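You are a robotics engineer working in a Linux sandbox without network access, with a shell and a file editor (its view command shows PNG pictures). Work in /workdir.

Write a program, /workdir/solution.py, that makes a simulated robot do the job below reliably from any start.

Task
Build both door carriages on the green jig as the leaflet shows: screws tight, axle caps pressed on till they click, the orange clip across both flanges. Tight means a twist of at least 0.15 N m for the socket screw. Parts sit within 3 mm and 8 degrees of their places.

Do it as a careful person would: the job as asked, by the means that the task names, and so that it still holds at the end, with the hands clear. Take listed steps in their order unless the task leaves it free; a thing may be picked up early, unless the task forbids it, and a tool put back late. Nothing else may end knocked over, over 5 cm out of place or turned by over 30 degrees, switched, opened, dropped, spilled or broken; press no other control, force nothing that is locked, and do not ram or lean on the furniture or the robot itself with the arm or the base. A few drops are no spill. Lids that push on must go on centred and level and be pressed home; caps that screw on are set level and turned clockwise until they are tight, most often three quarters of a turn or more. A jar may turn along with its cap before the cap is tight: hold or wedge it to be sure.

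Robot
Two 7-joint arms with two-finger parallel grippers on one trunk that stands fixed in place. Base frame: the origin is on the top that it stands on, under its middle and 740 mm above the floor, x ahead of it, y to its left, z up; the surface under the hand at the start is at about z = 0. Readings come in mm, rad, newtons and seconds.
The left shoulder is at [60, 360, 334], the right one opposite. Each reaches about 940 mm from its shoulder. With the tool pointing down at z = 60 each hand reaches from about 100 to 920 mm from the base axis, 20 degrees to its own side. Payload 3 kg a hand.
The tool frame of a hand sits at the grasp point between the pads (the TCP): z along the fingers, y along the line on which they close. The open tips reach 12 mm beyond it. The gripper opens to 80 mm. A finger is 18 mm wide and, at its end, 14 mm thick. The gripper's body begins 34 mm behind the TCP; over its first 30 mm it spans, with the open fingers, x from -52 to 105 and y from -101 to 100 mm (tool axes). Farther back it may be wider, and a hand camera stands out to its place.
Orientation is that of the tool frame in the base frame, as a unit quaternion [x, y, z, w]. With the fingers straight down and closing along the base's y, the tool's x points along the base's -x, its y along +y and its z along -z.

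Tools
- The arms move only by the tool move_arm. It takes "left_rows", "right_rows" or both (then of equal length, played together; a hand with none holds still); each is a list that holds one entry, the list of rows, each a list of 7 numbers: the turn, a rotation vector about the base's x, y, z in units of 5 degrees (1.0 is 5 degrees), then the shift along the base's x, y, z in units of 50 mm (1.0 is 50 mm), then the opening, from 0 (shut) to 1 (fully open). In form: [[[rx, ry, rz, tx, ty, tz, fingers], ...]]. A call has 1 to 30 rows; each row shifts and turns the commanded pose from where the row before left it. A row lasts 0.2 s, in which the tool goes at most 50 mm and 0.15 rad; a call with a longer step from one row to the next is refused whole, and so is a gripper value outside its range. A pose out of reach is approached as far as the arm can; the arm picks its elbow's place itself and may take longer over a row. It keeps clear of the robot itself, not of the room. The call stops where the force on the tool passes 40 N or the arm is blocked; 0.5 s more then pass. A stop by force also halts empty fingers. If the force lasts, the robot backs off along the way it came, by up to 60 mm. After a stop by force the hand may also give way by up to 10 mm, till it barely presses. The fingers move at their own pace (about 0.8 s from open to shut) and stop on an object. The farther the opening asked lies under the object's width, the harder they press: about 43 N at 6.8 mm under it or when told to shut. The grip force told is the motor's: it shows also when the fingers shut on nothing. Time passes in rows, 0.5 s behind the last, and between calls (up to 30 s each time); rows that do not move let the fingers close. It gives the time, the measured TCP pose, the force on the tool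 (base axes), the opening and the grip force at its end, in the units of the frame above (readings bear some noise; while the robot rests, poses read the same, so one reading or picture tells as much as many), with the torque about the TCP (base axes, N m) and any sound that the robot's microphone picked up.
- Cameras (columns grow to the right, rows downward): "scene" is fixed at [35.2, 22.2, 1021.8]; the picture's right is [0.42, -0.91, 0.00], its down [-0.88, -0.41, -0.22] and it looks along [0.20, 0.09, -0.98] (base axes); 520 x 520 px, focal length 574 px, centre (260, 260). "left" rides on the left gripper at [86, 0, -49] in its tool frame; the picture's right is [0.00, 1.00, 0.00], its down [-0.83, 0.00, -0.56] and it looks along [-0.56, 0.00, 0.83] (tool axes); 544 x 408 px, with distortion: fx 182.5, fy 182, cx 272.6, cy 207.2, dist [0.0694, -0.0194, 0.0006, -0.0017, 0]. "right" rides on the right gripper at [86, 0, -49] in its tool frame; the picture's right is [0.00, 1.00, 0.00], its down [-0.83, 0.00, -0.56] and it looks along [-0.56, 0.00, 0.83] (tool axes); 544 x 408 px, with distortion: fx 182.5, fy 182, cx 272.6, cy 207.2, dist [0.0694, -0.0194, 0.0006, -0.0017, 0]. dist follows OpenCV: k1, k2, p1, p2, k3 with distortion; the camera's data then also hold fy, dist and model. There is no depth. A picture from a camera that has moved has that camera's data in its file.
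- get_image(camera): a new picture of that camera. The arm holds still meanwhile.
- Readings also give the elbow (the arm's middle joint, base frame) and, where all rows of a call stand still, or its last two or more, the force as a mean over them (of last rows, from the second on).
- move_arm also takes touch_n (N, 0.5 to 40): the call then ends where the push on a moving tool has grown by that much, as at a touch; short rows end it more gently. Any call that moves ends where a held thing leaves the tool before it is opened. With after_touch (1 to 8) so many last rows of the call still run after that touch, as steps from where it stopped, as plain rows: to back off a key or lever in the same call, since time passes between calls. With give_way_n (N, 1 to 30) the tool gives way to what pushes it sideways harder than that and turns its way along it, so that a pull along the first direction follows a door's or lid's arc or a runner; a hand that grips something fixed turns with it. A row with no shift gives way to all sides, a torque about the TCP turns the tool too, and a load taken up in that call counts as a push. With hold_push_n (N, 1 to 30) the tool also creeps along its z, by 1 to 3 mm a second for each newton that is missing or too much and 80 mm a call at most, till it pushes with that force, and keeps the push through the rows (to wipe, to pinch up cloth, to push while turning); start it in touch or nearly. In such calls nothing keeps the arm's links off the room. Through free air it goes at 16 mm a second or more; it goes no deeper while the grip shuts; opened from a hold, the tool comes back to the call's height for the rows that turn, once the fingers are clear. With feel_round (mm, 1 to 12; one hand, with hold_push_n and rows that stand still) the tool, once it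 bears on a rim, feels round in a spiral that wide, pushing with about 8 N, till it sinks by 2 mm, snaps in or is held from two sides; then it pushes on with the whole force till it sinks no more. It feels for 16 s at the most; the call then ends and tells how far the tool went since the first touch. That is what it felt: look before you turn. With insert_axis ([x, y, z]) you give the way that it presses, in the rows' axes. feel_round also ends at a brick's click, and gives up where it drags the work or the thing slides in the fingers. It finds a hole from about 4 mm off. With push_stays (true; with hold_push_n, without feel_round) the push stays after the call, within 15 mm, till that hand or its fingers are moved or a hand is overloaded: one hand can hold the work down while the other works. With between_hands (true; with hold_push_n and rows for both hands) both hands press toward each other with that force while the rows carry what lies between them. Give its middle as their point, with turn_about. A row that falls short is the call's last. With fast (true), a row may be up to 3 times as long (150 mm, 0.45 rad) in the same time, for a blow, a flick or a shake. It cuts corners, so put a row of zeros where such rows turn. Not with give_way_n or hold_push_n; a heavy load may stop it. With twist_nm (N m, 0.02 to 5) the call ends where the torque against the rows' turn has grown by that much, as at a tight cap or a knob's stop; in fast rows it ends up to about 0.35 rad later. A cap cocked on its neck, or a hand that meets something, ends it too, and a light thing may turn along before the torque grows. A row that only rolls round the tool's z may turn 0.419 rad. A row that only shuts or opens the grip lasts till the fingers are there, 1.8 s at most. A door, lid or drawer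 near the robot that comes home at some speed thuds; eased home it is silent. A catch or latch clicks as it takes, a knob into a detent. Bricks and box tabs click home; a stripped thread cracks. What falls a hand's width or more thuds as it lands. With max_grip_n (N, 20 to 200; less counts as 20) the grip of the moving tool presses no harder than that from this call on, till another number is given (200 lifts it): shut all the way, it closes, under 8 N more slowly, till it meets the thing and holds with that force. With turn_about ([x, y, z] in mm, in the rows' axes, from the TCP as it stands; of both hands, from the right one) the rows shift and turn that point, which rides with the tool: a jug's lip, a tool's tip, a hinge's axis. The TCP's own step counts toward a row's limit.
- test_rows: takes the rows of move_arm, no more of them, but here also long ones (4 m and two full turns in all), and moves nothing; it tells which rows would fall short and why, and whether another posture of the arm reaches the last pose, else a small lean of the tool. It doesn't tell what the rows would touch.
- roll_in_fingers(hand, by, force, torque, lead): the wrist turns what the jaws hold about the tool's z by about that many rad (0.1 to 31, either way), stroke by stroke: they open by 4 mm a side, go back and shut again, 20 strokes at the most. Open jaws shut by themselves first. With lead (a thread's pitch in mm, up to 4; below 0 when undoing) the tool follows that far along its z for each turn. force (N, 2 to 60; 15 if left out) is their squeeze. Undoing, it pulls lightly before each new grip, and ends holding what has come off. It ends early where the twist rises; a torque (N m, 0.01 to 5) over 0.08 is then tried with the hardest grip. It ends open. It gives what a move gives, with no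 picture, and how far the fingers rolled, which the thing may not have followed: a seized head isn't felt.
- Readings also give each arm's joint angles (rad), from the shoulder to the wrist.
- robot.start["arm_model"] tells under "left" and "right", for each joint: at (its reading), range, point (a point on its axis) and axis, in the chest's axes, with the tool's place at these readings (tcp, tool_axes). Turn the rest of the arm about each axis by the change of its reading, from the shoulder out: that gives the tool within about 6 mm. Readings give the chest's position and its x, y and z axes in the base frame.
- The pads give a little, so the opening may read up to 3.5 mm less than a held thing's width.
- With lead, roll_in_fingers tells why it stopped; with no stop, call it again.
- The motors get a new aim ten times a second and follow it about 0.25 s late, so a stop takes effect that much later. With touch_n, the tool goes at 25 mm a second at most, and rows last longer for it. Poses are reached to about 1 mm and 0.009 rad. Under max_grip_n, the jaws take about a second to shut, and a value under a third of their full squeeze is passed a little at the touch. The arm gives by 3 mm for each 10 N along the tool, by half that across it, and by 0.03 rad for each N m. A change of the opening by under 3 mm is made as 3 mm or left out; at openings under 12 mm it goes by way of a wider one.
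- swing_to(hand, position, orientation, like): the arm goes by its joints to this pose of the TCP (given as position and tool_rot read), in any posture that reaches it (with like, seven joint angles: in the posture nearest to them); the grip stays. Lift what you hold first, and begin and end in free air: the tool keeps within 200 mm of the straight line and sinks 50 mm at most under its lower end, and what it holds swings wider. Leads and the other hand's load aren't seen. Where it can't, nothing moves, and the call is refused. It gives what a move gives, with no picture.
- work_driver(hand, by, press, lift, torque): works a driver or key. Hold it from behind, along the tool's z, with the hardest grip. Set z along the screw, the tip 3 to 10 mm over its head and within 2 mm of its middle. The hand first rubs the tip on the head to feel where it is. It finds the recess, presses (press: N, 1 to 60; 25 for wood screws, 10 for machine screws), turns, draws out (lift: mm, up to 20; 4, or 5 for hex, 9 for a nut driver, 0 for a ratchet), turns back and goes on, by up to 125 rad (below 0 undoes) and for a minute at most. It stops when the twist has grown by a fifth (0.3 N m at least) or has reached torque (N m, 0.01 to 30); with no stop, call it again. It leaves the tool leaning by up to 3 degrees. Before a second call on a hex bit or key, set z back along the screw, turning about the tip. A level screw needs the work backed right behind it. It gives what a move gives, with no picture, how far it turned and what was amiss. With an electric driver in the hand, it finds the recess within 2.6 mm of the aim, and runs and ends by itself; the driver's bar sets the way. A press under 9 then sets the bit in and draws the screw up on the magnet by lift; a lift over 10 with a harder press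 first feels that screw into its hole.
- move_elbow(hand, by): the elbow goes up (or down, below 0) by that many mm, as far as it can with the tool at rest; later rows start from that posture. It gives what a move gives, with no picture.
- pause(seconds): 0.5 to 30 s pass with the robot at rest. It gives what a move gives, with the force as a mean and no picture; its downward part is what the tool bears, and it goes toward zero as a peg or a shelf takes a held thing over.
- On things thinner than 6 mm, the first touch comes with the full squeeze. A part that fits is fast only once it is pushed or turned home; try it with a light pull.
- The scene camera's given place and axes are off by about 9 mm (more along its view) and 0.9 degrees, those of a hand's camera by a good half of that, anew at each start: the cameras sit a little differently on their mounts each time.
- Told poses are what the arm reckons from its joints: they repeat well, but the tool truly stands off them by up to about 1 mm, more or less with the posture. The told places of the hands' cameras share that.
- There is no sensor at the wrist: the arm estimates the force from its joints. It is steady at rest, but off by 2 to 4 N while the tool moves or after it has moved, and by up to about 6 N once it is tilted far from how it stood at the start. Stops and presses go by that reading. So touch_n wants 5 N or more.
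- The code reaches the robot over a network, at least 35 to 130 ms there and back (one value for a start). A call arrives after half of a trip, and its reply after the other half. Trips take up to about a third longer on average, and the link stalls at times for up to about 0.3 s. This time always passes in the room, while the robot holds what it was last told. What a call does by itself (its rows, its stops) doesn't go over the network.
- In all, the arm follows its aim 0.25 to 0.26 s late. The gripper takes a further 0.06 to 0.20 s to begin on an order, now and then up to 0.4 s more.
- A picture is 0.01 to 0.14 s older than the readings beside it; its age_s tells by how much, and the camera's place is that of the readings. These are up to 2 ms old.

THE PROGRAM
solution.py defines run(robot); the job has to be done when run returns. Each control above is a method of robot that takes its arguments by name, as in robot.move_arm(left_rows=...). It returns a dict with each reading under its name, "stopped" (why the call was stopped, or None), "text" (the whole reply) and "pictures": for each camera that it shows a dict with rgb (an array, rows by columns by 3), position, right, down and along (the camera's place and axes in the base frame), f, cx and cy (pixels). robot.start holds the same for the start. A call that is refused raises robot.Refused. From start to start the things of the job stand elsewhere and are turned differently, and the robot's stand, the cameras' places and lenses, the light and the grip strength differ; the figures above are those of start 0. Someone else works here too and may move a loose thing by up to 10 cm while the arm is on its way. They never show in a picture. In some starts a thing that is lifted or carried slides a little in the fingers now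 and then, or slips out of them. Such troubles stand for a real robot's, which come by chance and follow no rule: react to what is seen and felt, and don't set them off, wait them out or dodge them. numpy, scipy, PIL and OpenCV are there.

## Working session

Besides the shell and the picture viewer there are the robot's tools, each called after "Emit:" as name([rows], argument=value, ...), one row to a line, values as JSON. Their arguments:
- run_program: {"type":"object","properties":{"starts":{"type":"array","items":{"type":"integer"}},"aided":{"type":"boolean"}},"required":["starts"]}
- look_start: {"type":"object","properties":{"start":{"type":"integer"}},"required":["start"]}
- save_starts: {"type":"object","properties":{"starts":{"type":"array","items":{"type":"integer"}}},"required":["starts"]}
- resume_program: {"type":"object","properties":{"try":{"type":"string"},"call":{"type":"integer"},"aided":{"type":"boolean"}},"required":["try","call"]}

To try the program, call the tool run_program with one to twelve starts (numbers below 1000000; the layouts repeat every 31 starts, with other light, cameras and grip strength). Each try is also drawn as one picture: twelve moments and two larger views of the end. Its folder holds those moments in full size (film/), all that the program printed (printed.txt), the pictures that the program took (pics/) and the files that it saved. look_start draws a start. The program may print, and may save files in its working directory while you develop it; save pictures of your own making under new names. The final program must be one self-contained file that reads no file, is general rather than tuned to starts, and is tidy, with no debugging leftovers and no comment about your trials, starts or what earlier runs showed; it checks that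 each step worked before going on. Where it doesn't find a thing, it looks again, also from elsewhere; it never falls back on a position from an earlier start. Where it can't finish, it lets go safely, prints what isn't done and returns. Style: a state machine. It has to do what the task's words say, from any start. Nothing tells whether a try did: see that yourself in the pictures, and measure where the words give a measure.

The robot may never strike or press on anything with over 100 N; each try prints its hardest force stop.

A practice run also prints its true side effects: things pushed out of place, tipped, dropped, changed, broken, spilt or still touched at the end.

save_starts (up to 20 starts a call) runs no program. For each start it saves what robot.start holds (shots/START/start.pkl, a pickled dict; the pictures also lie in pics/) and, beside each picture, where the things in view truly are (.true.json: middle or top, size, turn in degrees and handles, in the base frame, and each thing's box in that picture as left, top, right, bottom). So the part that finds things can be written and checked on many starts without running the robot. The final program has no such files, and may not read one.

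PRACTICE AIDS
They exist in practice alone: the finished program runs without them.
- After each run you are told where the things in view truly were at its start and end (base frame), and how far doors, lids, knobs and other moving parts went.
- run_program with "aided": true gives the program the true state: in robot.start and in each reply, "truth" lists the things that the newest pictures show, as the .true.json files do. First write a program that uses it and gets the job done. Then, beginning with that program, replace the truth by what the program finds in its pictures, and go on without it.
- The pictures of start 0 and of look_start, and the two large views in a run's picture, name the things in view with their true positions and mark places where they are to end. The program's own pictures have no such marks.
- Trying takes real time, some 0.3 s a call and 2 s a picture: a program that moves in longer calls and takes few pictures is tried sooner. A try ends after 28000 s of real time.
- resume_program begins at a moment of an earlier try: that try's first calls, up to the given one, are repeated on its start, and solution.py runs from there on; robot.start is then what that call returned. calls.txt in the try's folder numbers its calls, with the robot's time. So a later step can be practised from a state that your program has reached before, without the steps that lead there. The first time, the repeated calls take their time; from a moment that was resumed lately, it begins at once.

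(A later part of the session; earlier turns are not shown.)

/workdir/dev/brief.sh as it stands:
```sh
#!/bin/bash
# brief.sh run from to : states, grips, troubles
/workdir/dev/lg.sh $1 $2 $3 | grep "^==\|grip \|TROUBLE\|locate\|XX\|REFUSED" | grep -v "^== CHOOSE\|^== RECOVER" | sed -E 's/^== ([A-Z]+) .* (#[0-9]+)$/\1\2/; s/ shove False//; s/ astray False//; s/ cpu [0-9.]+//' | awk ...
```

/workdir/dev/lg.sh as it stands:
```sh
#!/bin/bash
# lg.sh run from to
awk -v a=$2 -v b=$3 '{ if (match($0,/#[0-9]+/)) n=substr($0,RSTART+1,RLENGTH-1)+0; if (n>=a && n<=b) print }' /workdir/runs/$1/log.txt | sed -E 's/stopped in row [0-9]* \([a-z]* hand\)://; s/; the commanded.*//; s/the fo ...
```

Emit:
run_program(starts=[105,106,107,108,109,110,111,112,113,126,141,172], aided=true)

```text
start 105: the program ran to its end; ended at 1104 s after 788 calls; force stops 0; side effects: none; picture: runs/049_start105/film.png
truly, at the start (base frame, mm): roller bracket middle [78.0, 181.0, 13.0], turned 150.0 degrees; door wheel middle [359.0, 245.0, 6.0], turned 137.0 degrees; door wheel middle [451.0, 195.0, 6.0], turned 156.0 degrees; roller bracket middle [421.0, -13.0, 13.0], turned -87.0 degrees; anti-jump block middle [494.0, -232.0, 11.0], turned 119.0 degrees; door wheel middle [140.0, -79.0, 6.0], turned 168.0 degrees; door wheel middle [273.0, 345.0, 6.0], turned 80.0 degrees; pair clip middle [438.0, -151.0, 9.0], turned 180.0 degrees; socket screw middle [493.0, -515.0, 5.0], turned -30.0 degrees; axle cap middle [395.0, -312.0, 6.0], turned -71.0 degrees; socket screw middle [482.0, -483.0, 5.0], turned 73.0 degrees; axle cap middle [245.0, -327.0, 6.0], turned -38.0 degrees; leaflet middle [651.0, -74.0, 133.0], turned -91.0 degrees; hex key middle [404.0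, -544.0, 54.0], turned -63.0 degrees; screw holder middle [382.0, -499.0, 16.0], turned -63.0 degrees; leaflet middle [931.0, -120.0, 133.0], turned 90.0 degrees
truly, at the end (base frame, mm): roller bracket middle [316.0, -45.0, 31.0], turned -90.0 degrees; anti-jump block middle [323.0, -195.0, 33.0], turned -90.0 degrees; door wheel middle [332.0, -82.0, 30.0], turned 92.0 degrees; door wheel middle [332.0, -8.0, 30.0], turned -8.0 degrees; roller bracket middle [317.0, -195.0, 31.0], turned -90.0 degrees; anti-jump block middle [323.0, -45.0, 33.0], turned -90.0 degrees; door wheel middle [332.0, -158.0, 30.0], turned 153.0 degrees; door wheel middle [332.0, -232.0, 30.0], turned 6.0 degrees; pair clip middle [285.0, -120.0, 42.0], turned -90.0 degrees; socket screw middle [310.0, -195.0, 31.0], turned -40.0 degrees; axle cap middle [332.0, -232.0, 43.0], turned 167.0 degrees; axle cap middle [332.0, -8.0, 43.0], turned -73.0 degrees; socket screw middle [310.0, -45.0, 31.0], turned -41.0 degrees; axle cap middle [332.0, -82.0, 43.0], turned 73.0 degrees; axle cap middle [332.0, -158.0, 43.0], turned -98.0 degrees; hex key middle [404.0, -544.0, 54.0], turned -63.0 degrees
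Both carriages are built.
clock 1104 real 2323 cpu 60 calls 788 stage 7 search 0 inspect 2 shove 1 approach 28
#98 APPROACH bracket: the bracket is not where it was

start 106: the program ran to its end; ended at 1026 s after 705 calls; force stops 1, the hardest at 40 N; side effects: none; picture: runs/049_start106/film.png
truly, at the start (base frame, mm): roller bracket middle [157.0, 93.0, 13.0], turned 168.0 degrees; anti-jump block middle [453.0, -268.0, 11.0], turned 84.0 degrees; door wheel middle [190.0, 277.0, 6.0], turned -109.0 degrees; door wheel middle [335.0, 308.0, 6.0], turned -171.0 degrees; roller bracket middle [459.0, 8.0, 13.0], turned 16.0 degrees; anti-jump block middle [446.0, -175.0, 11.0], turned 172.0 degrees; door wheel middle [242.0, 351.0, 6.0], turned -169.0 degrees; door wheel middle [323.0, 374.0, 6.0], turned -158.0 degrees; pair clip middle [201.0, -121.0, 9.0], turned 115.0 degrees; socket screw middle [194.0, -250.0, 5.0], turned -57.0 degrees; axle cap middle [308.0, -490.0, 6.0], turned -19.0 degrees; socket screw middle [225.0, -294.0, 6.0], turned 34.0 degrees; axle cap middle [400.0, -66.0, 6.0], turned 96.0 degrees; axle cap middle [344.0, -433.0, 6.0], turned 150.0 degrees; hex key middle [347.0, -357.0, 54.0], turned -95.0 degrees; leaflet middle [645.0, 34.0, 133.0], turned -91.0 degrees
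truly, at the end (base frame, mm): roller bracket middle [317.0, 54.0, 31.0], turned -91.0 degrees; anti-jump block middle [324.0, -96.0, 33.0], turned -91.0 degrees; door wheel middle [332.0, -133.0, 30.0], turned -65.0 degrees; door wheel middle [332.0, 91.0, 30.0], turned 128.0 degrees; roller bracket middle [316.0, -96.0, 31.0], turned -90.0 degrees; anti-jump block middle [324.0, 54.0, 33.0], turned -91.0 degrees; door wheel middle [332.0, -59.0, 30.0], turned -168.0 degrees; door wheel middle [332.0, 18.0, 30.0], turned 127.0 degrees; pair clip middle [201.0, -121.0, 9.0], turned 115.0 degrees; socket screw middle [310.0, -96.0, 31.0], turned -44.0 degrees; axle cap middle [332.0, 17.0, 43.0], turned 86.0 degrees; socket screw middle [310.0, 55.0, 31.0], turned -14.0 degrees; axle cap middle [332.0, 91.0, 43.0], turned 21.0 degrees; axle cap middle [332.0, -59.0, 43.0], turned 119.0 degrees; hex key middle [347.0, -357.0, 54.0], turned -95.0 degrees; screw holder middle [351.0, -308.0, 16.0], turned -95.0 degrees
Not done: cap on the right axle of the right bracket, clip (no way to take a cap).
clock 1026 real 2039 cpu 126 calls 705 stage 5 search 1 inspect 22 shove 1 approach 23
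#65 PICK bracket: the part left the fingers
#106 APPROACH bracket: the cap is not where it was
#134 APPROACH bracket: the bracket is not where it was
#703 CHOOSE cap: no way to take a cap
#703 CHOOSE cap: no way to take a cap
#703 CHOOSE cap: no way to take a cap
#703 CHOOSE cap: no way to take a cap
#703 CHOOSE cap: no way to take a cap

start 107: the program ran to its end; ended at 579 s after 406 calls; force stops 0; side effects: none; picture: runs/049_start107/film.png
truly, at the start (base frame, mm): roller bracket middle [458.0, 136.0, 13.0], turned 109.0 degrees; anti-jump block middle [609.0, -176.0, 11.0], turned 134.0 degrees; door wheel middle [430.0, 315.0, 6.0], turned -57.0 degrees; door wheel middle [283.0, 399.0, 6.0], turned -134.0 degrees; roller bracket middle [207.0, 485.0, 13.0], turned -14.0 degrees; anti-jump block middle [350.0, -154.0, 11.0], turned -74.0 degrees; door wheel middle [424.0, 429.0, 6.0], turned 40.0 degrees; door wheel middle [119.0, 255.0, 6.0], turned 6.0 degrees; pair clip middle [217.0, -70.0, 9.0], turned 68.0 degrees; socket screw middle [223.0, -297.0, 5.0], turned -126.0 degrees; axle cap middle [343.0, -208.0, 6.0], turned 8.0 degrees; axle cap middle [150.0, -271.0, 6.0], turned 84.0 degrees; socket screw middle [317.0, 115.0, 24.0], turned 84.0 degrees; axle cap middle [504.0, -27.0, 6.0], turned -90.0 degrees; axle cap middle [67.0, -138.0, 6.0], turned -92.0 degrees; leaflet middle [640.0, 111.0, 133.0], turned -91.0 degrees
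truly, at the end (base frame, mm): roller bracket middle [316.0, 154.0, 31.0], turned -91.0 degrees; anti-jump block middle [324.0, 4.0, 33.0], turned -90.0 degrees; door wheel middle [430.0, 315.0, 6.0], turned -57.0 degrees; door wheel middle [283.0, 399.0, 6.0], turned -134.0 degrees; roller bracket middle [316.0, 5.0, 31.0], turned -90.0 degrees; anti-jump block middle [323.0, 154.0, 33.0], turned -90.0 degrees; door wheel middle [424.0, 429.0, 6.0], turned 40.0 degrees; door wheel middle [190.0, 179.0, 6.0], turned -20.0 degrees; pair clip middle [217.0, -70.0, 9.0], turned 68.0 degrees; socket screw middle [223.0, -297.0, 5.0], turned -126.0 degrees; axle cap middle [343.0, -208.0, 6.0], turned 8.0 degrees; axle cap middle [208.0, -180.0, 6.0], turned 55.0 degrees; socket screw middle [310.0, 155.0, 31.0], turned -7.0 degrees; axle cap middle [504.0, -27.0, 6.0], turned -90.0 degrees; axle cap middle [67.0, -138.0, 6.0], turned -92.0 degrees; hex key middle [362.0, -365.0, 54.0], turned -108.0 degrees
Not done: screw in the right bracket, wheel on the left axle of the left bracket, wheel on the right axle of the left bracket, wheel on the left axle of the right bracket, wheel on the right axle of the right bracket, cap on the left axle of the left bracket, cap on the right axle of the left bracket, cap on the left axle of the right bracket, cap on the right axle of the right bracket, clip (the right arm cannot get at the screw).
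clock 572 real 1220 cpu 47 calls 406 stage 6 search 0 inspect 1 shove 0 approach 32
#160 APPROACH bracket: the bracket is not where it was
#387 APPROACH screw: the right arm cannot get at the screw
#388 APPROACH screw: the right arm cannot get at the screw
#389 APPROACH screw: the right arm cannot get at the screw
#390 APPROACH screw: the right arm cannot get at the screw
#391 APPROACH screw: the right arm cannot get at the screw
#392 APPROACH screw: the right arm cannot get at the screw
#393 APPROACH screw: the right arm cannot get at the screw

start 108: the program ran to its end; ended at 1032 s after 765 calls; force stops 0; side effects: none; picture: runs/049_start108/film.png
truly, at the start (base frame, mm): roller bracket middle [454.0, 182.0, 13.0], turned -123.0 degrees; anti-jump block middle [156.0, -186.0, 11.0], turned -85.0 degrees; door wheel middle [386.0, 287.0, 6.0], turned 20.0 degrees; door wheel middle [433.0, -7.0, 6.0], turned -71.0 degrees; roller bracket middle [252.0, 305.0, 13.0], turned -55.0 degrees; anti-jump block middle [546.0, -424.0, 11.0], turned 61.0 degrees; door wheel middle [335.0, 93.0, 6.0], turned 144.0 degrees; door wheel middle [162.0, 70.0, 6.0], turned -8.0 degrees; pair clip middle [377.0, -342.0, 9.0], turned 51.0 degrees; socket screw middle [299.0, -487.0, 5.0], turned -108.0 degrees; axle cap middle [218.0, -274.0, 6.0], turned 68.0 degrees; socket screw middle [393.0, -272.0, 5.0], turned 2.0 degrees; axle cap middle [267.0, -424.0, 6.0], turned -68.0 degrees; axle cap middle [198.0, -369.0, 6.0], turned -20.0 degrees; hex key middle [399.0, -536.0, 54.0], turned -92.0 degrees; screw holder middle [401.0, -486.0, 16.0], turned -92.0 degrees
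truly, at the end (base frame, mm): roller bracket middle [316.0, -45.0, 31.0], turned -90.0 degrees; anti-jump block middle [324.0, -45.0, 33.0], turned -89.0 degrees; door wheel middle [332.0, -232.0, 30.0], turned -24.0 degrees; door wheel middle [332.0, -7.0, 30.0], turned 139.0 degrees; roller bracket middle [317.0, -195.0, 31.0], turned -90.0 degrees; anti-jump block middle [324.0, -195.0, 33.0], turned -90.0 degrees; door wheel middle [332.0, -81.0, 30.0], turned 137.0 degrees; door wheel middle [332.0, -158.0, 30.0], turned 7.0 degrees; pair clip middle [285.0, -120.0, 42.0], turned 90.0 degrees; socket screw middle [310.0, -45.0, 31.0], turned -39.0 degrees; axle cap middle [332.0, -7.0, 43.0], turned 83.0 degrees; axle cap middle [332.0, -158.0, 43.0], turned -121.0 degrees; socket screw middle [310.0, -195.0, 31.0], turned -10.0 degrees; axle cap middle [332.0, -81.0, 43.0], turned -81.0 degrees; axle cap middle [332.0, -232.0, 43.0], turned 70.0 degrees; hex key middle [399.0, -536.0, 54.0], turned -92.0 degrees
Both carriages are built.
clock 1032 real 2075 cpu 51 calls 765 stage 7 search 0 inspect 0 shove 0 approach 27

start 109: the program ran to its end; ended at 1246 s after 859 calls; force stops 0; side effects: none; picture: runs/049_start109/film.png
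truly, at the start (base frame, mm): roller bracket middle [208.0, 79.0, 13.0], turned -91.0 degrees; anti-jump block middle [155.0, -470.0, 11.0], turned 119.0 degrees; door wheel middle [104.0, 139.0, 6.0], turned 55.0 degrees; door wheel middle [223.0, 494.0, 6.0], turned -26.0 degrees; roller bracket middle [481.0, 47.0, 13.0], turned 100.0 degrees; anti-jump block middle [228.0, -32.0, 11.0], turned 158.0 degrees; door wheel middle [347.0, 239.0, 6.0], turned -18.0 degrees; door wheel middle [406.0, 313.0, 6.0], turned 160.0 degrees; pair clip middle [426.0, -96.0, 9.0], turned -44.0 degrees; socket screw middle [218.0, -204.0, 6.0], turned -92.0 degrees; axle cap middle [221.0, -139.0, 6.0], turned 99.0 degrees; axle cap middle [320.0, -392.0, 6.0], turned 105.0 degrees; socket screw middle [209.0, -252.0, 5.0], turned -58.0 degrees; axle cap middle [343.0, -488.0, 6.0], turned -151.0 degrees; axle cap middle [336.0, -289.0, 6.0], turned 145.0 degrees; leaflet middle [638.0, -35.0, 133.0], turned -90.0 degrees
truly, at the end (base frame, mm): roller bracket middle [316.0, 55.0, 31.0], turned -90.0 degrees; anti-jump block middle [323.0, -96.0, 33.0], turned -91.0 degrees; door wheel middle [331.0, -58.0, 30.0], turned 71.0 degrees; door wheel middle [332.0, -132.0, 30.0], turned -124.0 degrees; roller bracket middle [316.0, -95.0, 31.0], turned -90.0 degrees; anti-jump block middle [323.0, 55.0, 33.0], turned -90.0 degrees; door wheel middle [332.0, 92.0, 30.0], turned 40.0 degrees; door wheel middle [332.0, 19.0, 30.0], turned 144.0 degrees; pair clip middle [284.0, -19.0, 42.0], turned -90.0 degrees; axle cap middle [332.0, -58.0, 43.0], turned 23.0 degrees; axle cap middle [332.0, -132.0, 43.0], turned -164.0 degrees; socket screw middle [310.0, -95.0, 31.0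], turned -30.0 degrees; axle cap middle [332.0, 92.0, 43.0], turned -91.0 degrees; axle cap middle [332.0, 18.0, 43.0], turned -168.0 degrees; hex key middle [435.0, -407.0, 54.0], turned -110.0 degrees; screw holder middle [452.0, -360.0, 16.0], turned -110.0 degrees
Both carriages are built.
clock 1246 real 2593 cpu 75 calls 858 stage 7 search 1 inspect 4 shove 2 approach 25
#113 STAGE bracket: the left arm fell short
#668 PICK wheel: the fingers did not close on the wheel

start 110: the program ran to its end; ended at 1058 s after 737 calls; force stops 0; side effects: none; picture: runs/049_start110/film.png
truly, at the start (base frame, mm): roller bracket middle [247.0, 258.0, 13.0], turned 63.0 degrees; anti-jump block middle [407.0, -569.0, 11.0], turned 96.0 degrees; door wheel middle [518.0, 99.0, 6.0], turned -64.0 degrees; door wheel middle [273.0, 113.0, 6.0], turned 119.0 degrees; roller bracket middle [132.0, -90.0, 13.0], turned -98.0 degrees; door wheel middle [355.0, 91.0, 6.0], turned 101.0 degrees; door wheel middle [371.0, 419.0, 6.0], turned -57.0 degrees; pair clip middle [228.0, -470.0, 9.0], turned -65.0 degrees; socket screw middle [385.0, -152.0, 5.0], turned -130.0 degrees; axle cap middle [300.0, -511.0, 6.0], turned -103.0 degrees; axle cap middle [422.0, -301.0, 6.0], turned -5.0 degrees; socket screw middle [396.0, -340.0, 5.0], turned -110.0 degrees; axle cap middle [381.0, -299.0, 6.0], turned 119.0 degrees; axle cap middle [299.0, -374.0, 6.0], turned 124.0 degrees; leaflet middle [631.0, -209.0, 133.0], turned -91.0 degrees; hex key middle [470.0, -453.0, 54.0], turned -64.0 degrees
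truly, at the end (base frame, mm): roller bracket middle [316.0, -45.0, 31.0], turned -90.0 degrees; anti-jump block middle [323.0, -194.0, 33.0], turned -90.0 degrees; door wheel middle [331.0, -8.0, 30.0], turned -153.0 degrees; door wheel middle [332.0, -157.0, 30.0], turned 89.0 degrees; roller bracket middle [316.0, -195.0, 31.0], turned -90.0 degrees; anti-jump block middle [324.0, -45.0, 33.0], turned -90.0 degrees; door wheel middle [332.0, -82.0, 30.0], turned 71.0 degrees; door wheel middle [332.0, -232.0, 30.0], turned -135.0 degrees; pair clip middle [285.0, -120.0, 42.0], turned -90.0 degrees; socket screw middle [310.0, -45.0, 31.0], turned 3.0 degrees; axle cap middle [332.0, -158.0, 43.0], turned 17.0 degrees; axle cap middle [332.0, -82.0, 43.0], turned 14.0 degrees; socket screw middle [310.0, -195.0, 31.0], turned 7.0 degrees; axle cap middle [332.0, -8.0, 43.0], turned 44.0 degrees; axle cap middle [332.0, -232.0, 43.0], turned 165.0 degrees; hex key middle [470.0, -453.0, 54.0], turned -64.0 degrees
Both carriages are built.
clock 1058 real 2082 cpu 54 calls 737 stage 4 search 0 inspect 2 shove 1 approach 21
#58 APPROACH bracket: the screw is not where it was

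start 111: the program ran to its end; ended at 1132 s after 795 calls; force stops 0; side effects: none; picture: runs/049_start111/film.png
truly, at the start (base frame, mm): roller bracket middle [202.0, 197.0, 13.0], turned 10.0 degrees; anti-jump block middle [220.0, -324.0, 11.0], turned 8.0 degrees; door wheel middle [456.0, -3.0, 6.0], turned -174.0 degrees; door wheel middle [158.0, 77.0, 6.0], turned -39.0 degrees; roller bracket middle [376.0, 119.0, 13.0], turned -91.0 degrees; anti-jump block middle [129.0, -474.0, 11.0], turned -36.0 degrees; door wheel middle [390.0, 244.0, 6.0], turned 19.0 degrees; door wheel middle [201.0, 344.0, 6.0], turned -85.0 degrees; pair clip middle [153.0, -153.0, 9.0], turned 171.0 degrees; socket screw middle [402.0, -330.0, 5.0], turned -135.0 degrees; axle cap middle [214.0, -454.0, 6.0], turned -42.0 degrees; axle cap middle [213.0, -238.0, 6.0], turned -40.0 degrees; socket screw middle [418.0, -172.0, 5.0], turned -86.0 degrees; axle cap middle [473.0, -79.0, 6.0], turned 101.0 degrees; axle cap middle [362.0, -369.0, 6.0], turned 168.0 degrees; leaflet middle [613.0, -184.0, 133.0], turned -89.0 degrees
truly, at the end (base frame, mm): roller bracket middle [317.0, -195.0, 31.0], turned -90.0 degrees; anti-jump block middle [323.0, -45.0, 33.0], turned -90.0 degrees; door wheel middle [332.0, -8.0, 30.0], turned -104.0 degrees; door wheel middle [333.0, -158.0, 30.0], turned -14.0 degrees; roller bracket middle [317.0, -45.0, 31.0], turned -90.0 degrees; anti-jump block middle [324.0, -195.0, 33.0], turned -90.0 degrees; door wheel middle [332.0, -81.0, 30.0], turned 34.0 degrees; door wheel middle [332.0, -232.0, 30.0], turned -179.0 degrees; pair clip middle [285.0, -120.0, 42.0], turned -90.0 degrees; socket screw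 middle [310.0, -45.0, 31.0], turned -37.0 degrees; axle cap middle [332.0, -232.0, 43.0], turned 48.0 degrees; axle cap middle [332.0, -82.0, 43.0], turned 53.0 degrees; socket screw middle [310.0, -195.0, 31.0], turned -3.0 degrees; axle cap middle [332.0, -8.0, 43.0], turned 54.0 degrees; axle cap middle [332.0, -158.0, 43.0], turned -176.0 degrees; hex key middle [377.0, -556.0, 54.0], turned -88.0 degrees
Both carriages are built.
clock 1132 real 2264 cpu 54 calls 795 stage 7 search 1 inspect 2 shove 0 approach 26
#496 CARRY wheel: stopped in row 23 (left hand): the held thing left the tool; the comma
#497 RECOVER wheel: the part left the fingers
#501 CHECK wheel: the wheel on the left axle of the left bracket does not sit in its pla

start 112: the program ran to its end; ended at 877 s after 665 calls; force stops 0; side effects: none; picture: runs/049_start112/film.png
truly, at the start (base frame, mm): roller bracket middle [388.0, 432.0, 13.0], turned -12.0 degrees; anti-jump block middle [216.0, -7.0, 11.0], turned 136.0 degrees; door wheel middle [407.0, 708.0, 6.0], turned 37.0 degrees; door wheel middle [177.0, 626.0, 6.0], turned -147.0 degrees; roller bracket middle [585.0, 552.0, 13.0], turned 100.0 degrees; anti-jump block middle [189.0, 180.0, 11.0], turned -119.0 degrees; door wheel middle [471.0, 221.0, 6.0], turned -11.0 degrees; door wheel middle [234.0, 523.0, 6.0], turned -156.0 degrees; pair clip middle [227.0, 268.0, 9.0], turned -93.0 degrees; socket screw middle [176.0, -250.0, 5.0], turned -60.0 degrees; axle cap middle [287.0, -58.0, 6.0], turned -128.0 degrees; axle cap middle [371.0, -83.0, 6.0], turned -131.0 degrees; socket screw middle [442.0, 0.0, 5.0], turned -27.0 degrees; axle cap middle [459.0, 160.0, 6.0], turned -99.0 degrees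; axle cap middle [238.0, -246.0, 6.0], turned -99.0 degrees; leaflet middle [639.0, 178.0, 133.0], turned -93.0 degrees
truly, at the end (base frame, mm): roller bracket middle [316.0, 255.0, 31.0], turned -90.0 degrees; anti-jump block middle [324.0, 255.0, 33.0], turned -90.0 degrees; door wheel middle [332.0, 218.0, 30.0], turned -53.0 degrees; door wheel middle [332.0, 142.0, 30.0], turned 93.0 degrees; roller bracket middle [316.0, 105.0, 31.0], turned -90.0 degrees; anti-jump block middle [323.0, 105.0, 33.0], turned -90.0 degrees; door wheel middle [332.0, 292.0, 30.0], turned 95.0 degrees; door wheel middle [331.0, 68.0, 30.0], turned 99.0 degrees; pair clip middle [285.0, 181.0, 42.0], turned -90.0 degrees; axle cap middle [332.0, 218.0, 43.0], turned -114.0 degrees; axle cap middle [332.0, 142.0, 43.0], turned -102.0 degrees; socket screw middle [310.0, 105.0, 31.0], turned -35.0 degrees; axle cap middle [332.0, 292.0, 43.0], turned -144.0 degrees; axle cap middle [332.0, 68.0, 43.0], turned -69.0 degrees; hex key middle [402.0, -278.0, 54.0], turned -68.0 degrees
Both carriages are built.
clock 877 real 1875 cpu 42 calls 665 stage 3 search 0 inspect 0 shove 0 approach 19

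start 113: the program ran to its end; ended at 946 s after 704 calls; force stops 1, the hardest at 40 N; side effects: none; picture: runs/049_start113/film.png
truly, at the start (base frame, mm): roller bracket middle [454.0, 110.0, 13.0], turned 75.0 degrees; anti-jump block middle [486.0, -11.0, 11.0], turned -72.0 degrees; door wheel middle [261.0, 463.0, 6.0], turned 170.0 degrees; door wheel middle [373.0, 568.0, 6.0], turned -175.0 degrees; roller bracket middle [474.0, 392.0, 13.0], turned -27.0 degrees; anti-jump block middle [416.0, 4.0, 11.0], turned -152.0 degrees; door wheel middle [302.0, 283.0, 6.0], turned -103.0 degrees; door wheel middle [440.0, 247.0, 6.0], turned 139.0 degrees; pair clip middle [94.0, -149.0, 9.0], turned 75.0 degrees; socket screw middle [73.0, -208.0, 5.0], turned -50.0 degrees; axle cap middle [214.0, 26.0, 6.0], turned -144.0 degrees; axle cap middle [328.0, -141.0, 6.0], turned -171.0 degrees; socket screw middle [57.0, -155.0, 5.0], turned 112.0 degrees; axle cap middle [456.0, -102.0, 6.0], turned 162.0 degrees; axle cap middle [307.0, -258.0, 6.0], turned -117.0 degrees; leaflet middle [645.0, 71.0, 133.0], turned -91.0 degrees
truly, at the end (base frame, mm): roller bracket middle [316.0, 5.0, 31.0], turned -90.0 degrees; anti-jump block middle [323.0, 155.0, 33.0], turned -91.0 degrees; door wheel middle [332.0, -32.0, 30.0], turned 35.0 degrees; door wheel middle [332.0, 118.0, 30.0], turned 126.0 degrees; roller bracket middle [316.0, 155.0, 31.0], turned -90.0 degrees; anti-jump block middle [324.0, 5.0, 33.0], turned -90.0 degrees; door wheel middle [332.0, 42.0, 30.0], turned -147.0 degrees; door wheel middle [332.0, 191.0, 30.0], turned 168.0 degrees; pair clip middle [285.0, 80.0, 42.0], turned -90.0 degrees; socket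 screw middle [310.0, 5.0, 31.0], turned 179.0 degrees; axle cap middle [332.0, 42.0, 43.0], turned 141.0 degrees; axle cap middle [332.0, 117.0, 43.0], turned -142.0 degrees; socket screw middle [310.0, 155.0, 31.0], turned 147.0 degrees; axle cap middle [332.0, 191.0, 43.0], turned 147.0 degrees; axle cap middle [332.0, -32.0, 43.0], turned -104.0 degrees; hex key middle [437.0, -339.0, 54.0], turned -64.0 degrees
Both carriages are built.
clock 946 real 1955 cpu 54 calls 704 stage 5 search 0 inspect 0 shove 0 approach 23

start 126: the program ran to its end; ended at 1254 s after 871 calls; force stops 0; side effects: none; picture: runs/049_start126/film.png
truly, at the start (base frame, mm): roller bracket middle [363.0, 513.0, 13.0], turned -34.0 degrees; anti-jump block middle [227.0, 121.0, 11.0], turned -23.0 degrees; door wheel middle [201.0, 191.0, 6.0], turned -92.0 degrees; door wheel middle [235.0, 496.0, 6.0], turned -63.0 degrees; roller bracket middle [490.0, 376.0, 13.0], turned -79.0 degrees; anti-jump block middle [575.0, -232.0, 11.0], turned -45.0 degrees; door wheel middle [439.0, 252.0, 6.0], turned 44.0 degrees; door wheel middle [228.0, 593.0, 6.0], turned 23.0 degrees; pair clip middle [363.0, -119.0, 9.0], turned 11.0 degrees; socket screw middle [283.0, -146.0, 5.0], turned -14.0 degrees; axle cap middle [262.0, -260.0, 6.0], turned -7.0 degrees; axle cap middle [424.0, -2.0, 6.0], turned -58.0 degrees; leaflet middle [614.0, 49.0, 133.0], turned -92.0 degrees; leaflet middle [931.0, 80.0, 133.0], turned 90.0 degrees
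truly, at the end (base frame, mm): roller bracket middle [316.0, 155.0, 31.0], turned -90.0 degrees; anti-jump block middle [324.0, 5.0, 33.0], turned -89.0 degrees; door wheel middle [332.0, 191.0, 30.0], turned -32.0 degrees; door wheel middle [333.0, -32.0, 30.0], turned -73.0 degrees; roller bracket middle [317.0, 5.0, 31.0], turned -90.0 degrees; anti-jump block middle [324.0, 155.0, 33.0], turned -90.0 degrees; door wheel middle [332.0, 117.0, 30.0], turned 45.0 degrees; door wheel middle [332.0, 42.0, 30.0], turned -127.0 degrees; pair clip middle [285.0, 80.0, 42.0], turned 91.0 degrees; socket screw middle [310.0, 155.0, 31.0], turned -6.0 degrees; axle cap middle [332.0, 118.0, 43.0], turned -22.0 degrees; axle cap middle [332.0, -32.0, 43.0], turned 1.0 degrees; socket screw middle [310.0, 5.0, 31.0], turned -98.0 degrees; axle cap middle [332.0, 192.0, 43.0], turned -105.0 degrees; axle cap middle [332.0, 42.0, 43.0], turned -169.0 degrees; hex key middle [416.0, -379.0, 54.0], turned -72.0 degrees
Both carriages are built.
clock 1254 real 2504 cpu 82 calls 868 stage 7 search 4 inspect 6 shove 2 approach 32
#161 CARRY block: the part left the fingers
#217 CARRY block: the part left the fingers
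#412 CARRY screw: the part left the fingers
#655 APPROACH wheel: swing_to was refused: it found no way there; nothing moved
#660 APPROACH wheel: swing_to was refused: it found no way there; nothing moved
#663 APPROACH wheel: swing_to was refused: it found no way there; nothing moved
#681 CARRY wheel: the part left the fingers

start 141: the program ran to its end; ended at 1019 s after 716 calls; force stops 0; side effects: none; picture: runs/049_start141/film.png
truly, at the start (base frame, mm): roller bracket middle [247.0, 258.0, 13.0], turned 63.0 degrees; anti-jump block middle [407.0, -569.0, 11.0], turned 96.0 degrees; door wheel middle [518.0, 99.0, 6.0], turned -64.0 degrees; door wheel middle [273.0, 113.0, 6.0], turned 119.0 degrees; roller bracket middle [132.0, -90.0, 13.0], turned -98.0 degrees; anti-jump block middle [184.0, -201.0, 11.0], turned -32.0 degrees; door wheel middle [355.0, 91.0, 6.0], turned 101.0 degrees; door wheel middle [371.0, 419.0, 6.0], turned -57.0 degrees; pair clip middle [228.0, -470.0, 9.0], turned -65.0 degrees; socket screw middle [385.0, -152.0, 5.0], turned -130.0 degrees; axle cap middle [300.0, -511.0, 6.0], turned -103.0 degrees; axle cap middle [422.0, -301.0, 6.0], turned -5.0 degrees; socket screw middle [396.0, -340.0, 5.0], turned -110.0 degrees; axle cap middle [381.0, -299.0, 6.0], turned 119.0 degrees; axle cap middle [299.0, -374.0, 6.0], turned 124.0 degrees; leaflet middle [631.0, -209.0, 133.0], turned -91.0 degrees
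truly, at the end (base frame, mm): roller bracket middle [317.0, -45.0, 31.0], turned -90.0 degrees; anti-jump block middle [323.0, -195.0, 33.0], turned -90.0 degrees; door wheel middle [332.0, -8.0, 30.0], turned 146.0 degrees; door wheel middle [332.0, -158.0, 30.0], turned 90.0 degrees; roller bracket middle [317.0, -195.0, 31.0], turned -90.0 degrees; anti-jump block middle [324.0, -46.0, 33.0], turned -90.0 degrees; door wheel middle [332.0, -82.0, 30.0], turned 72.0 degrees; door wheel middle [332.0, -232.0, 30.0], turned -133.0 degrees; pair clip middle [285.0, -121.0, 42.0], turned -90.0 degrees; socket screw middle [310.0, -45.0, 31.0], turned -2.0 degrees; axle cap middle [332.0, -158.0, 43.0], turned 17.0 degrees; axle cap middle [332.0, -82.0, 43.0], turned 13.0 degrees; socket screw middle [310.0, -195.0, 31.0], turned -2.0 degrees; axle cap middle [332.0, -8.0, 43.0], turned 45.0 degrees; axle cap middle [332.0, -232.0, 43.0], turned -175.0 degrees; hex key middle [470.0, -453.0, 54.0], turned -64.0 degrees
Both carriages are built.
clock 1019 real 1986 cpu 54 calls 716 stage 4 search 0 inspect 2 shove 1 approach 21
#59 APPROACH bracket: the screw is not where it was

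start 172: the program ran to its end; ended at 1048 s after 726 calls; force stops 0; side effects: none; picture: runs/049_start172/film.png
truly, at the start (base frame, mm): roller bracket middle [247.0, 258.0, 13.0], turned 63.0 degrees; anti-jump block middle [407.0, -569.0, 11.0], turned 96.0 degrees; door wheel middle [518.0, 99.0, 6.0], turned -64.0 degrees; door wheel middle [273.0, 113.0, 6.0], turned 119.0 degrees; roller bracket middle [132.0, -90.0, 13.0], turned -98.0 degrees; anti-jump block middle [184.0, -201.0, 11.0], turned -32.0 degrees; door wheel middle [355.0, 91.0, 6.0], turned 101.0 degrees; door wheel middle [371.0, 419.0, 6.0], turned -57.0 degrees; pair clip middle [228.0, -470.0, 9.0], turned -65.0 degrees; socket screw middle [385.0, -152.0, 5.0], turned -130.0 degrees; axle cap middle [300.0, -511.0, 6.0], turned -103.0 degrees; axle cap middle [422.0, -300.0, 6.0], turned -5.0 degrees; socket screw middle [396.0, -339.0, 5.0], turned -110.0 degrees; axle cap middle [381.0, -299.0, 6.0], turned 119.0 degrees; axle cap middle [299.0, -374.0, 6.0], turned 124.0 degrees; leaflet middle [631.0, -209.0, 133.0], turned -91.0 degrees
truly, at the end (base frame, mm): roller bracket middle [317.0, -45.0, 31.0], turned -90.0 degrees; anti-jump block middle [324.0, -194.0, 33.0], turned -89.0 degrees; door wheel middle [332.0, -8.0, 30.0], turned 145.0 degrees; door wheel middle [332.0, -157.0, 30.0], turned 104.0 degrees; roller bracket middle [316.0, -195.0, 31.0], turned -90.0 degrees; anti-jump block middle [323.0, -45.0, 33.0], turned -89.0 degrees; door wheel middle [332.0, -82.0, 30.0], turned 86.0 degrees; door wheel middle [332.0, -231.0, 30.0], turned -146.0 degrees; pair clip middle [285.0, -120.0, 42.0], turned -90.0 degrees; socket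 screw middle [310.0, -45.0, 31.0], turned 1.0 degrees; axle cap middle [332.0, -157.0, 43.0], turned 17.0 degrees; axle cap middle [332.0, -82.0, 43.0], turned -6.0 degrees; socket screw middle [310.0, -195.0, 31.0], turned 2.0 degrees; axle cap middle [332.0, -8.0, 43.0], turned 44.0 degrees; axle cap middle [332.0, -231.0, 43.0], turned 161.0 degrees; hex key middle [470.0, -453.0, 54.0], turned -64.0 degrees
Both carriages are built.
clock 1048 real 2055 cpu 55 calls 726 stage 4 search 0 inspect 2 shove 1 approach 21
#59 APPROACH bracket: the screw is not where it was
```

```bash
cd /workdir; dev/brief.sh 049_start107 100 410 | cut -c1-210 | head -70; dev/lg.sh 049_start107 384 392 | cut -c1-420; grep -m3 "#38[6-8] test" runs/049_start107/log.txt | cut -c1-500
```

```text
PICK#100 STAGE#106 
 grip bracket [457.4,136.4,13] left direct=False yaw -71 tilt -11 at [46.8,-31.5,22.5] w 4 op 19.0 cost 10.8
APPROACH#112 PICK#116 STAGE#122 
 grip bracket [450,159.7,13] right direct=True yaw -0 tilt -0 at [0,-31.5,20.5] w 4 op 19.0 cost 4.3
APPROACH#128 PICK#137 CARRY#143 FIT#146 CHECK#152 
 grip bracket [208.1,484,13] left direct=False yaw -14 tilt 34 at [28.2,-31.5,22.5] w 4 op 19.0 cost 12.1
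APPROACH#153 
 !! TROUBLE the bracket is not where it was
INSPECT#161 
 locate bracket [241.7,551.8,12.6] tilt 0 out 0.90 sup 0.54 shown 1.00 TRUE d=[-0.7,1.2,0.4] yaw=-12.0 tilt=0
 grip bracket [241.7,551.8,13] left direct=False yaw 168 tilt -22 at [1.5,-31.5,20.5] w 4 op 19.0 cost 4.6
APPROACH#167 PICK#171 STAGE#176 
 grip bracket [450,199.4,13] left direct=True yaw -60 tilt -0 at [0,-31.5,20.5] w 4 op 19.0 cost 1.1
APPROACH#185 PICK#189 CARRY#194 FIT#197 CHECK#205 
 grip block [350.2,-154.3,11] left direct=True yaw 16 tilt 11 at [0,0.8,16] w 22 op 37.0 cost 3.0
APPROACH#206 PICK#210 CARRY#216 FIT#219 CHECK#224 
 grip block [609.6,-176.5,11] left direct=True yaw -135 tilt 11 at [0,0.8,16] w 22 op 37.0 cost 8.4
APPROACH#225 PICK#230 CARRY#237 FIT#241 CHECK#248 
 grip screw [190,79.7,5.4] left direct=False yaw -60 tilt -0 at [21.6,0,14.2] w 13 op 28.0 cost 3.1
APPROACH#249 PICK#253 STAGE#260 
 grip screw [450,139.2,5.4] left direct=True yaw -90 tilt 41 at [24.2,0,16.7] w 13 op 28.0 cost 3.0
APPROACH#266 PICK#270 CARRY#275 FIT#278 CHECK#283 TIGHTEN#284 
 grip screw [223.2,-297.1,5.4] right direct=False yaw 91 tilt 45 at [13,2.8,16.5] w 27 op 42.0 cost 17.4
APPROACH#383 
 !! TROUBLE the right arm cannot get at the screw
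 grip screw [223.2,-297.1,5.4] right direct=False yaw 91 tilt 45 at [13,2.8,16.5] w 27 op 42.0 cost 27.9
APPROACH#387 
 !! TROUBLE the right arm cannot get at the screw
 grip screw [223.2,-297.1,5.4] right direct=False yaw 91 tilt 45 at [13,2.8,16.5] w 27 op 42.0 cost 39.9
APPROACH#388 
 !! TROUBLE the right arm cannot get at the screw
 grip screw [223.2,-297.1,5.4] right direct=False yaw 91 tilt 45 at [13,2.8,16.5] w 27 op 42.0 cost 51.9
APPROACH#389 
 !! TROUBLE the right arm cannot get at the screw
 grip screw [223.2,-297.1,5.4] right direct=False yaw 91 tilt 45 at [13,2.8,16.5] w 27 op 42.0 cost 63.9
APPROACH#390 
 !! TROUBLE the right arm cannot get at the screw
 grip screw [223.2,-297.1,5.4] right direct=False yaw 91 tilt 45 at [13,2.8,16.5] w 27 op 42.0 cost 75.9
APPROACH#391 
 !! TROUBLE the right arm cannot get at the screw
 grip screw [223.2,-297.1,5.4] right direct=False yaw 91 tilt 45 at [13,2.8,16.5] w 27 op 42.0 cost 87.9
APPROACH#392 
 !! TROUBLE the right arm cannot get at the screw
 grip screw [223.2,-297.1,5.4] right direct=False yaw 91 tilt 45 at [13,2.8,16.5] w 27 op 42.0 cost 99.9
APPROACH#393 
 !! TROUBLE the right arm cannot get at the screw
 grip screw [223.2,-297.1,5.4] right direct=False yaw 91 tilt 45 at [13,2.8,16.5] w 27 op 42.0 cost 111.9
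APPROACH#394 
 !! TROUBLE the right arm cannot get at the screw
 grip screw [223.2,-297.1,5.4] right direct=False yaw 91 tilt 45 at [13,2.8,16.5] w 27 op 42.0 cost 123.9
APPROACH#395 
 !! TROUBLE the right arm cannot get at the screw
 grip screw [223.2,-297.1,5.4] right direct=False yaw 91 tilt 45 at [13,2.8,16.5] w 27 op 42.0 cost 135.9
APPROACH#396 
 !! TROUBLE the right arm cannot get at the screw
 grip screw [223.2,-297.1,5.4] right direct=False yaw 91 tilt 45 at [13,2.8,16.5] w 27 op 42.0 cost 147.9
APPROACH#397 
 !! TROUBLE the right arm cannot get at the screw
 grip screw [223.2,-297.1,5.4] right direct=False yaw 91 tilt 45 at [13,2.8,16.5] w 27 op 42.0 cost 159.9
APPROACH#398 
 !! TROUBLE the right arm cannot get at the screw
 grip screw [223.2,-297.1,5.4] right direct=False yaw 91 tilt 45 at [13,2.8,16.5] w 27 op 42.0 cost 171.9
APPROACH#399 
 !! TROUBLE the right arm cannot get at the screw
 grip screw [223.2,-297.1,5.4] right direct=False yaw 91 tilt 45 at [13,2.8,16.5] w 27 op 42.0 cost 183.9
APPROACH#400 
 !! TROUBLE the right arm cannot get at the screw
 grip screw [223.2,-297.1,5.4] right direct=False yaw 91 tilt 45 at [13,2.8,16.5] w 27 op 42.0 cost 195.9
APPROACH#401 
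 !! TROUBLE the right arm cannot get at the screw
 #384 568.5 l n=28  at [289,627.1,250.8] F[-0.8,-1.4,1.4] op 18.6  
 #385 569.6 l n=2  at [259.6,645.8,264.1] F[1.1,-0.1,1.6] op 18.6  
 #386 571.5 swing l n=0  at [244,655,269.9] F[0.9,0.2,2.3] op 18.6  
 #387 test right hand would fall short: row 1,2 (row 1: the arm would meet the robot's body; short by 274.0 mm and 1.693 rad; no clear posture reaches the last pose from here; it does with the tool tu
 !! TROUBLE the right arm cannot get at the screw
== RECOVER screw in the right bracket #387
== CHOOSE screw in the right bracket #387
 grip screw [223.2,-297.1,5.4] right direct=False yaw 91 tilt 45 shove False astray False at [13,2.8,16.5] w 27 op 42.0 cost 27.9 cpu 0.2
== APPROACH screw in the right bracket #387
 #388 test right hand would fall short: row 1,2 (row 1: the arm would meet the robot's body; short by 274.0 mm and 1.693 rad; no clear posture reaches the last pose from here; it does with the tool tu
 !! TROUBLE the right arm cannot get at the screw
== RECOVER screw in the right bracket #388
== CHOOSE screw in the right bracket #388
 grip screw [223.2,-297.1,5.4] right direct=False yaw 91 tilt 45 shove False astray False at [13,2.8,16.5] w 27 op 42.0 cost 39.9 cpu 0.2
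== APPROACH screw in the right bracket #388
 #389 test right hand would fall short: row 1,2 (row 1: the arm would meet the robot's body; short by 274.0 mm and 1.693 rad; no clear posture reaches the last pose from here; it does with the tool tu
 !! TROUBLE the right arm cannot get at the screw
== RECOVER screw in the right bracket #389
== CHOOSE screw in the right bracket #389
 grip screw [223.2,-297.1,5.4] right direct=False yaw 91 tilt 45 shove False astray False at [13,2.8,16.5] w 27 op 42.0 cost 51.9 cpu 0.2
== APPROACH screw in the right bracket #389
 #390 test right hand would fall short: row 1,2 (row 1: the arm would meet the robot's body; short by 274.0 mm and 1.693 rad; no clear posture reaches the last pose from here; it does with the tool tu
 !! TROUBLE the right arm cannot get at the screw
== RECOVER screw in the right bracket #390
== CHOOSE screw in the right bracket #390
 grip screw [223.2,-297.1,5.4] right direct=False yaw 91 tilt 45 shove False astray False at [13,2.8,16.5] w 27 op 42.0 cost 63.9 cpu 0.2
== APPROACH screw in the right bracket #390
 #391 test right hand would fall short: row 1,2 (row 1: the arm would meet the robot's body; short by 274.0 mm and 1.693 rad; no clear posture reaches the last pose from here; it does with the tool tu
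 !! TROUBLE the right arm cannot get at the screw
== RECOVER screw in the right bracket #391
== CHOOSE screw in the right bracket #391
 grip screw [223.2,-297.1,5.4] right direct=False yaw 91 tilt 45 shove False astray False at [13,2.8,16.5] w 27 op 42.0 cost 75.9 cpu 0.2
== APPROACH screw in the right bracket #391
 #392 test right hand would fall short: row 1,2 (row 1: the arm would meet the robot's body; short by 274.0 mm and 1.693 rad; no clear posture reaches the last pose from here; it does with the tool tu
 !! TROUBLE the right arm cannot get at the screw
== RECOVER screw in the right bracket #392
== CHOOSE screw in the right bracket #392
 grip screw [223.2,-297.1,5.4] right direct=False yaw 91 tilt 45 shove False astray False at [13,2.8,16.5] w 27 op 42.0 cost 87.9 cpu 0.2
== APPROACH screw in the right bracket #392
      #387 test right hand would fall short: row 1, 2 (row 1: the arm would meet the robot's body; short by 274.0 mm and 1.693 rad; no clear posture reaches the last pose from here; it does with the tool turned by [-0.262, 0.0, 0.0] rad about the base axes)
      #388 test right hand would fall short: row 1, 2 (row 1: the arm would meet the robot's body; short by 274.0 mm and 1.693 rad; no clear posture reaches the last pose from here; it does with the tool turned by [-0.262, 0.0, 0.0] rad about the base axes)
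```

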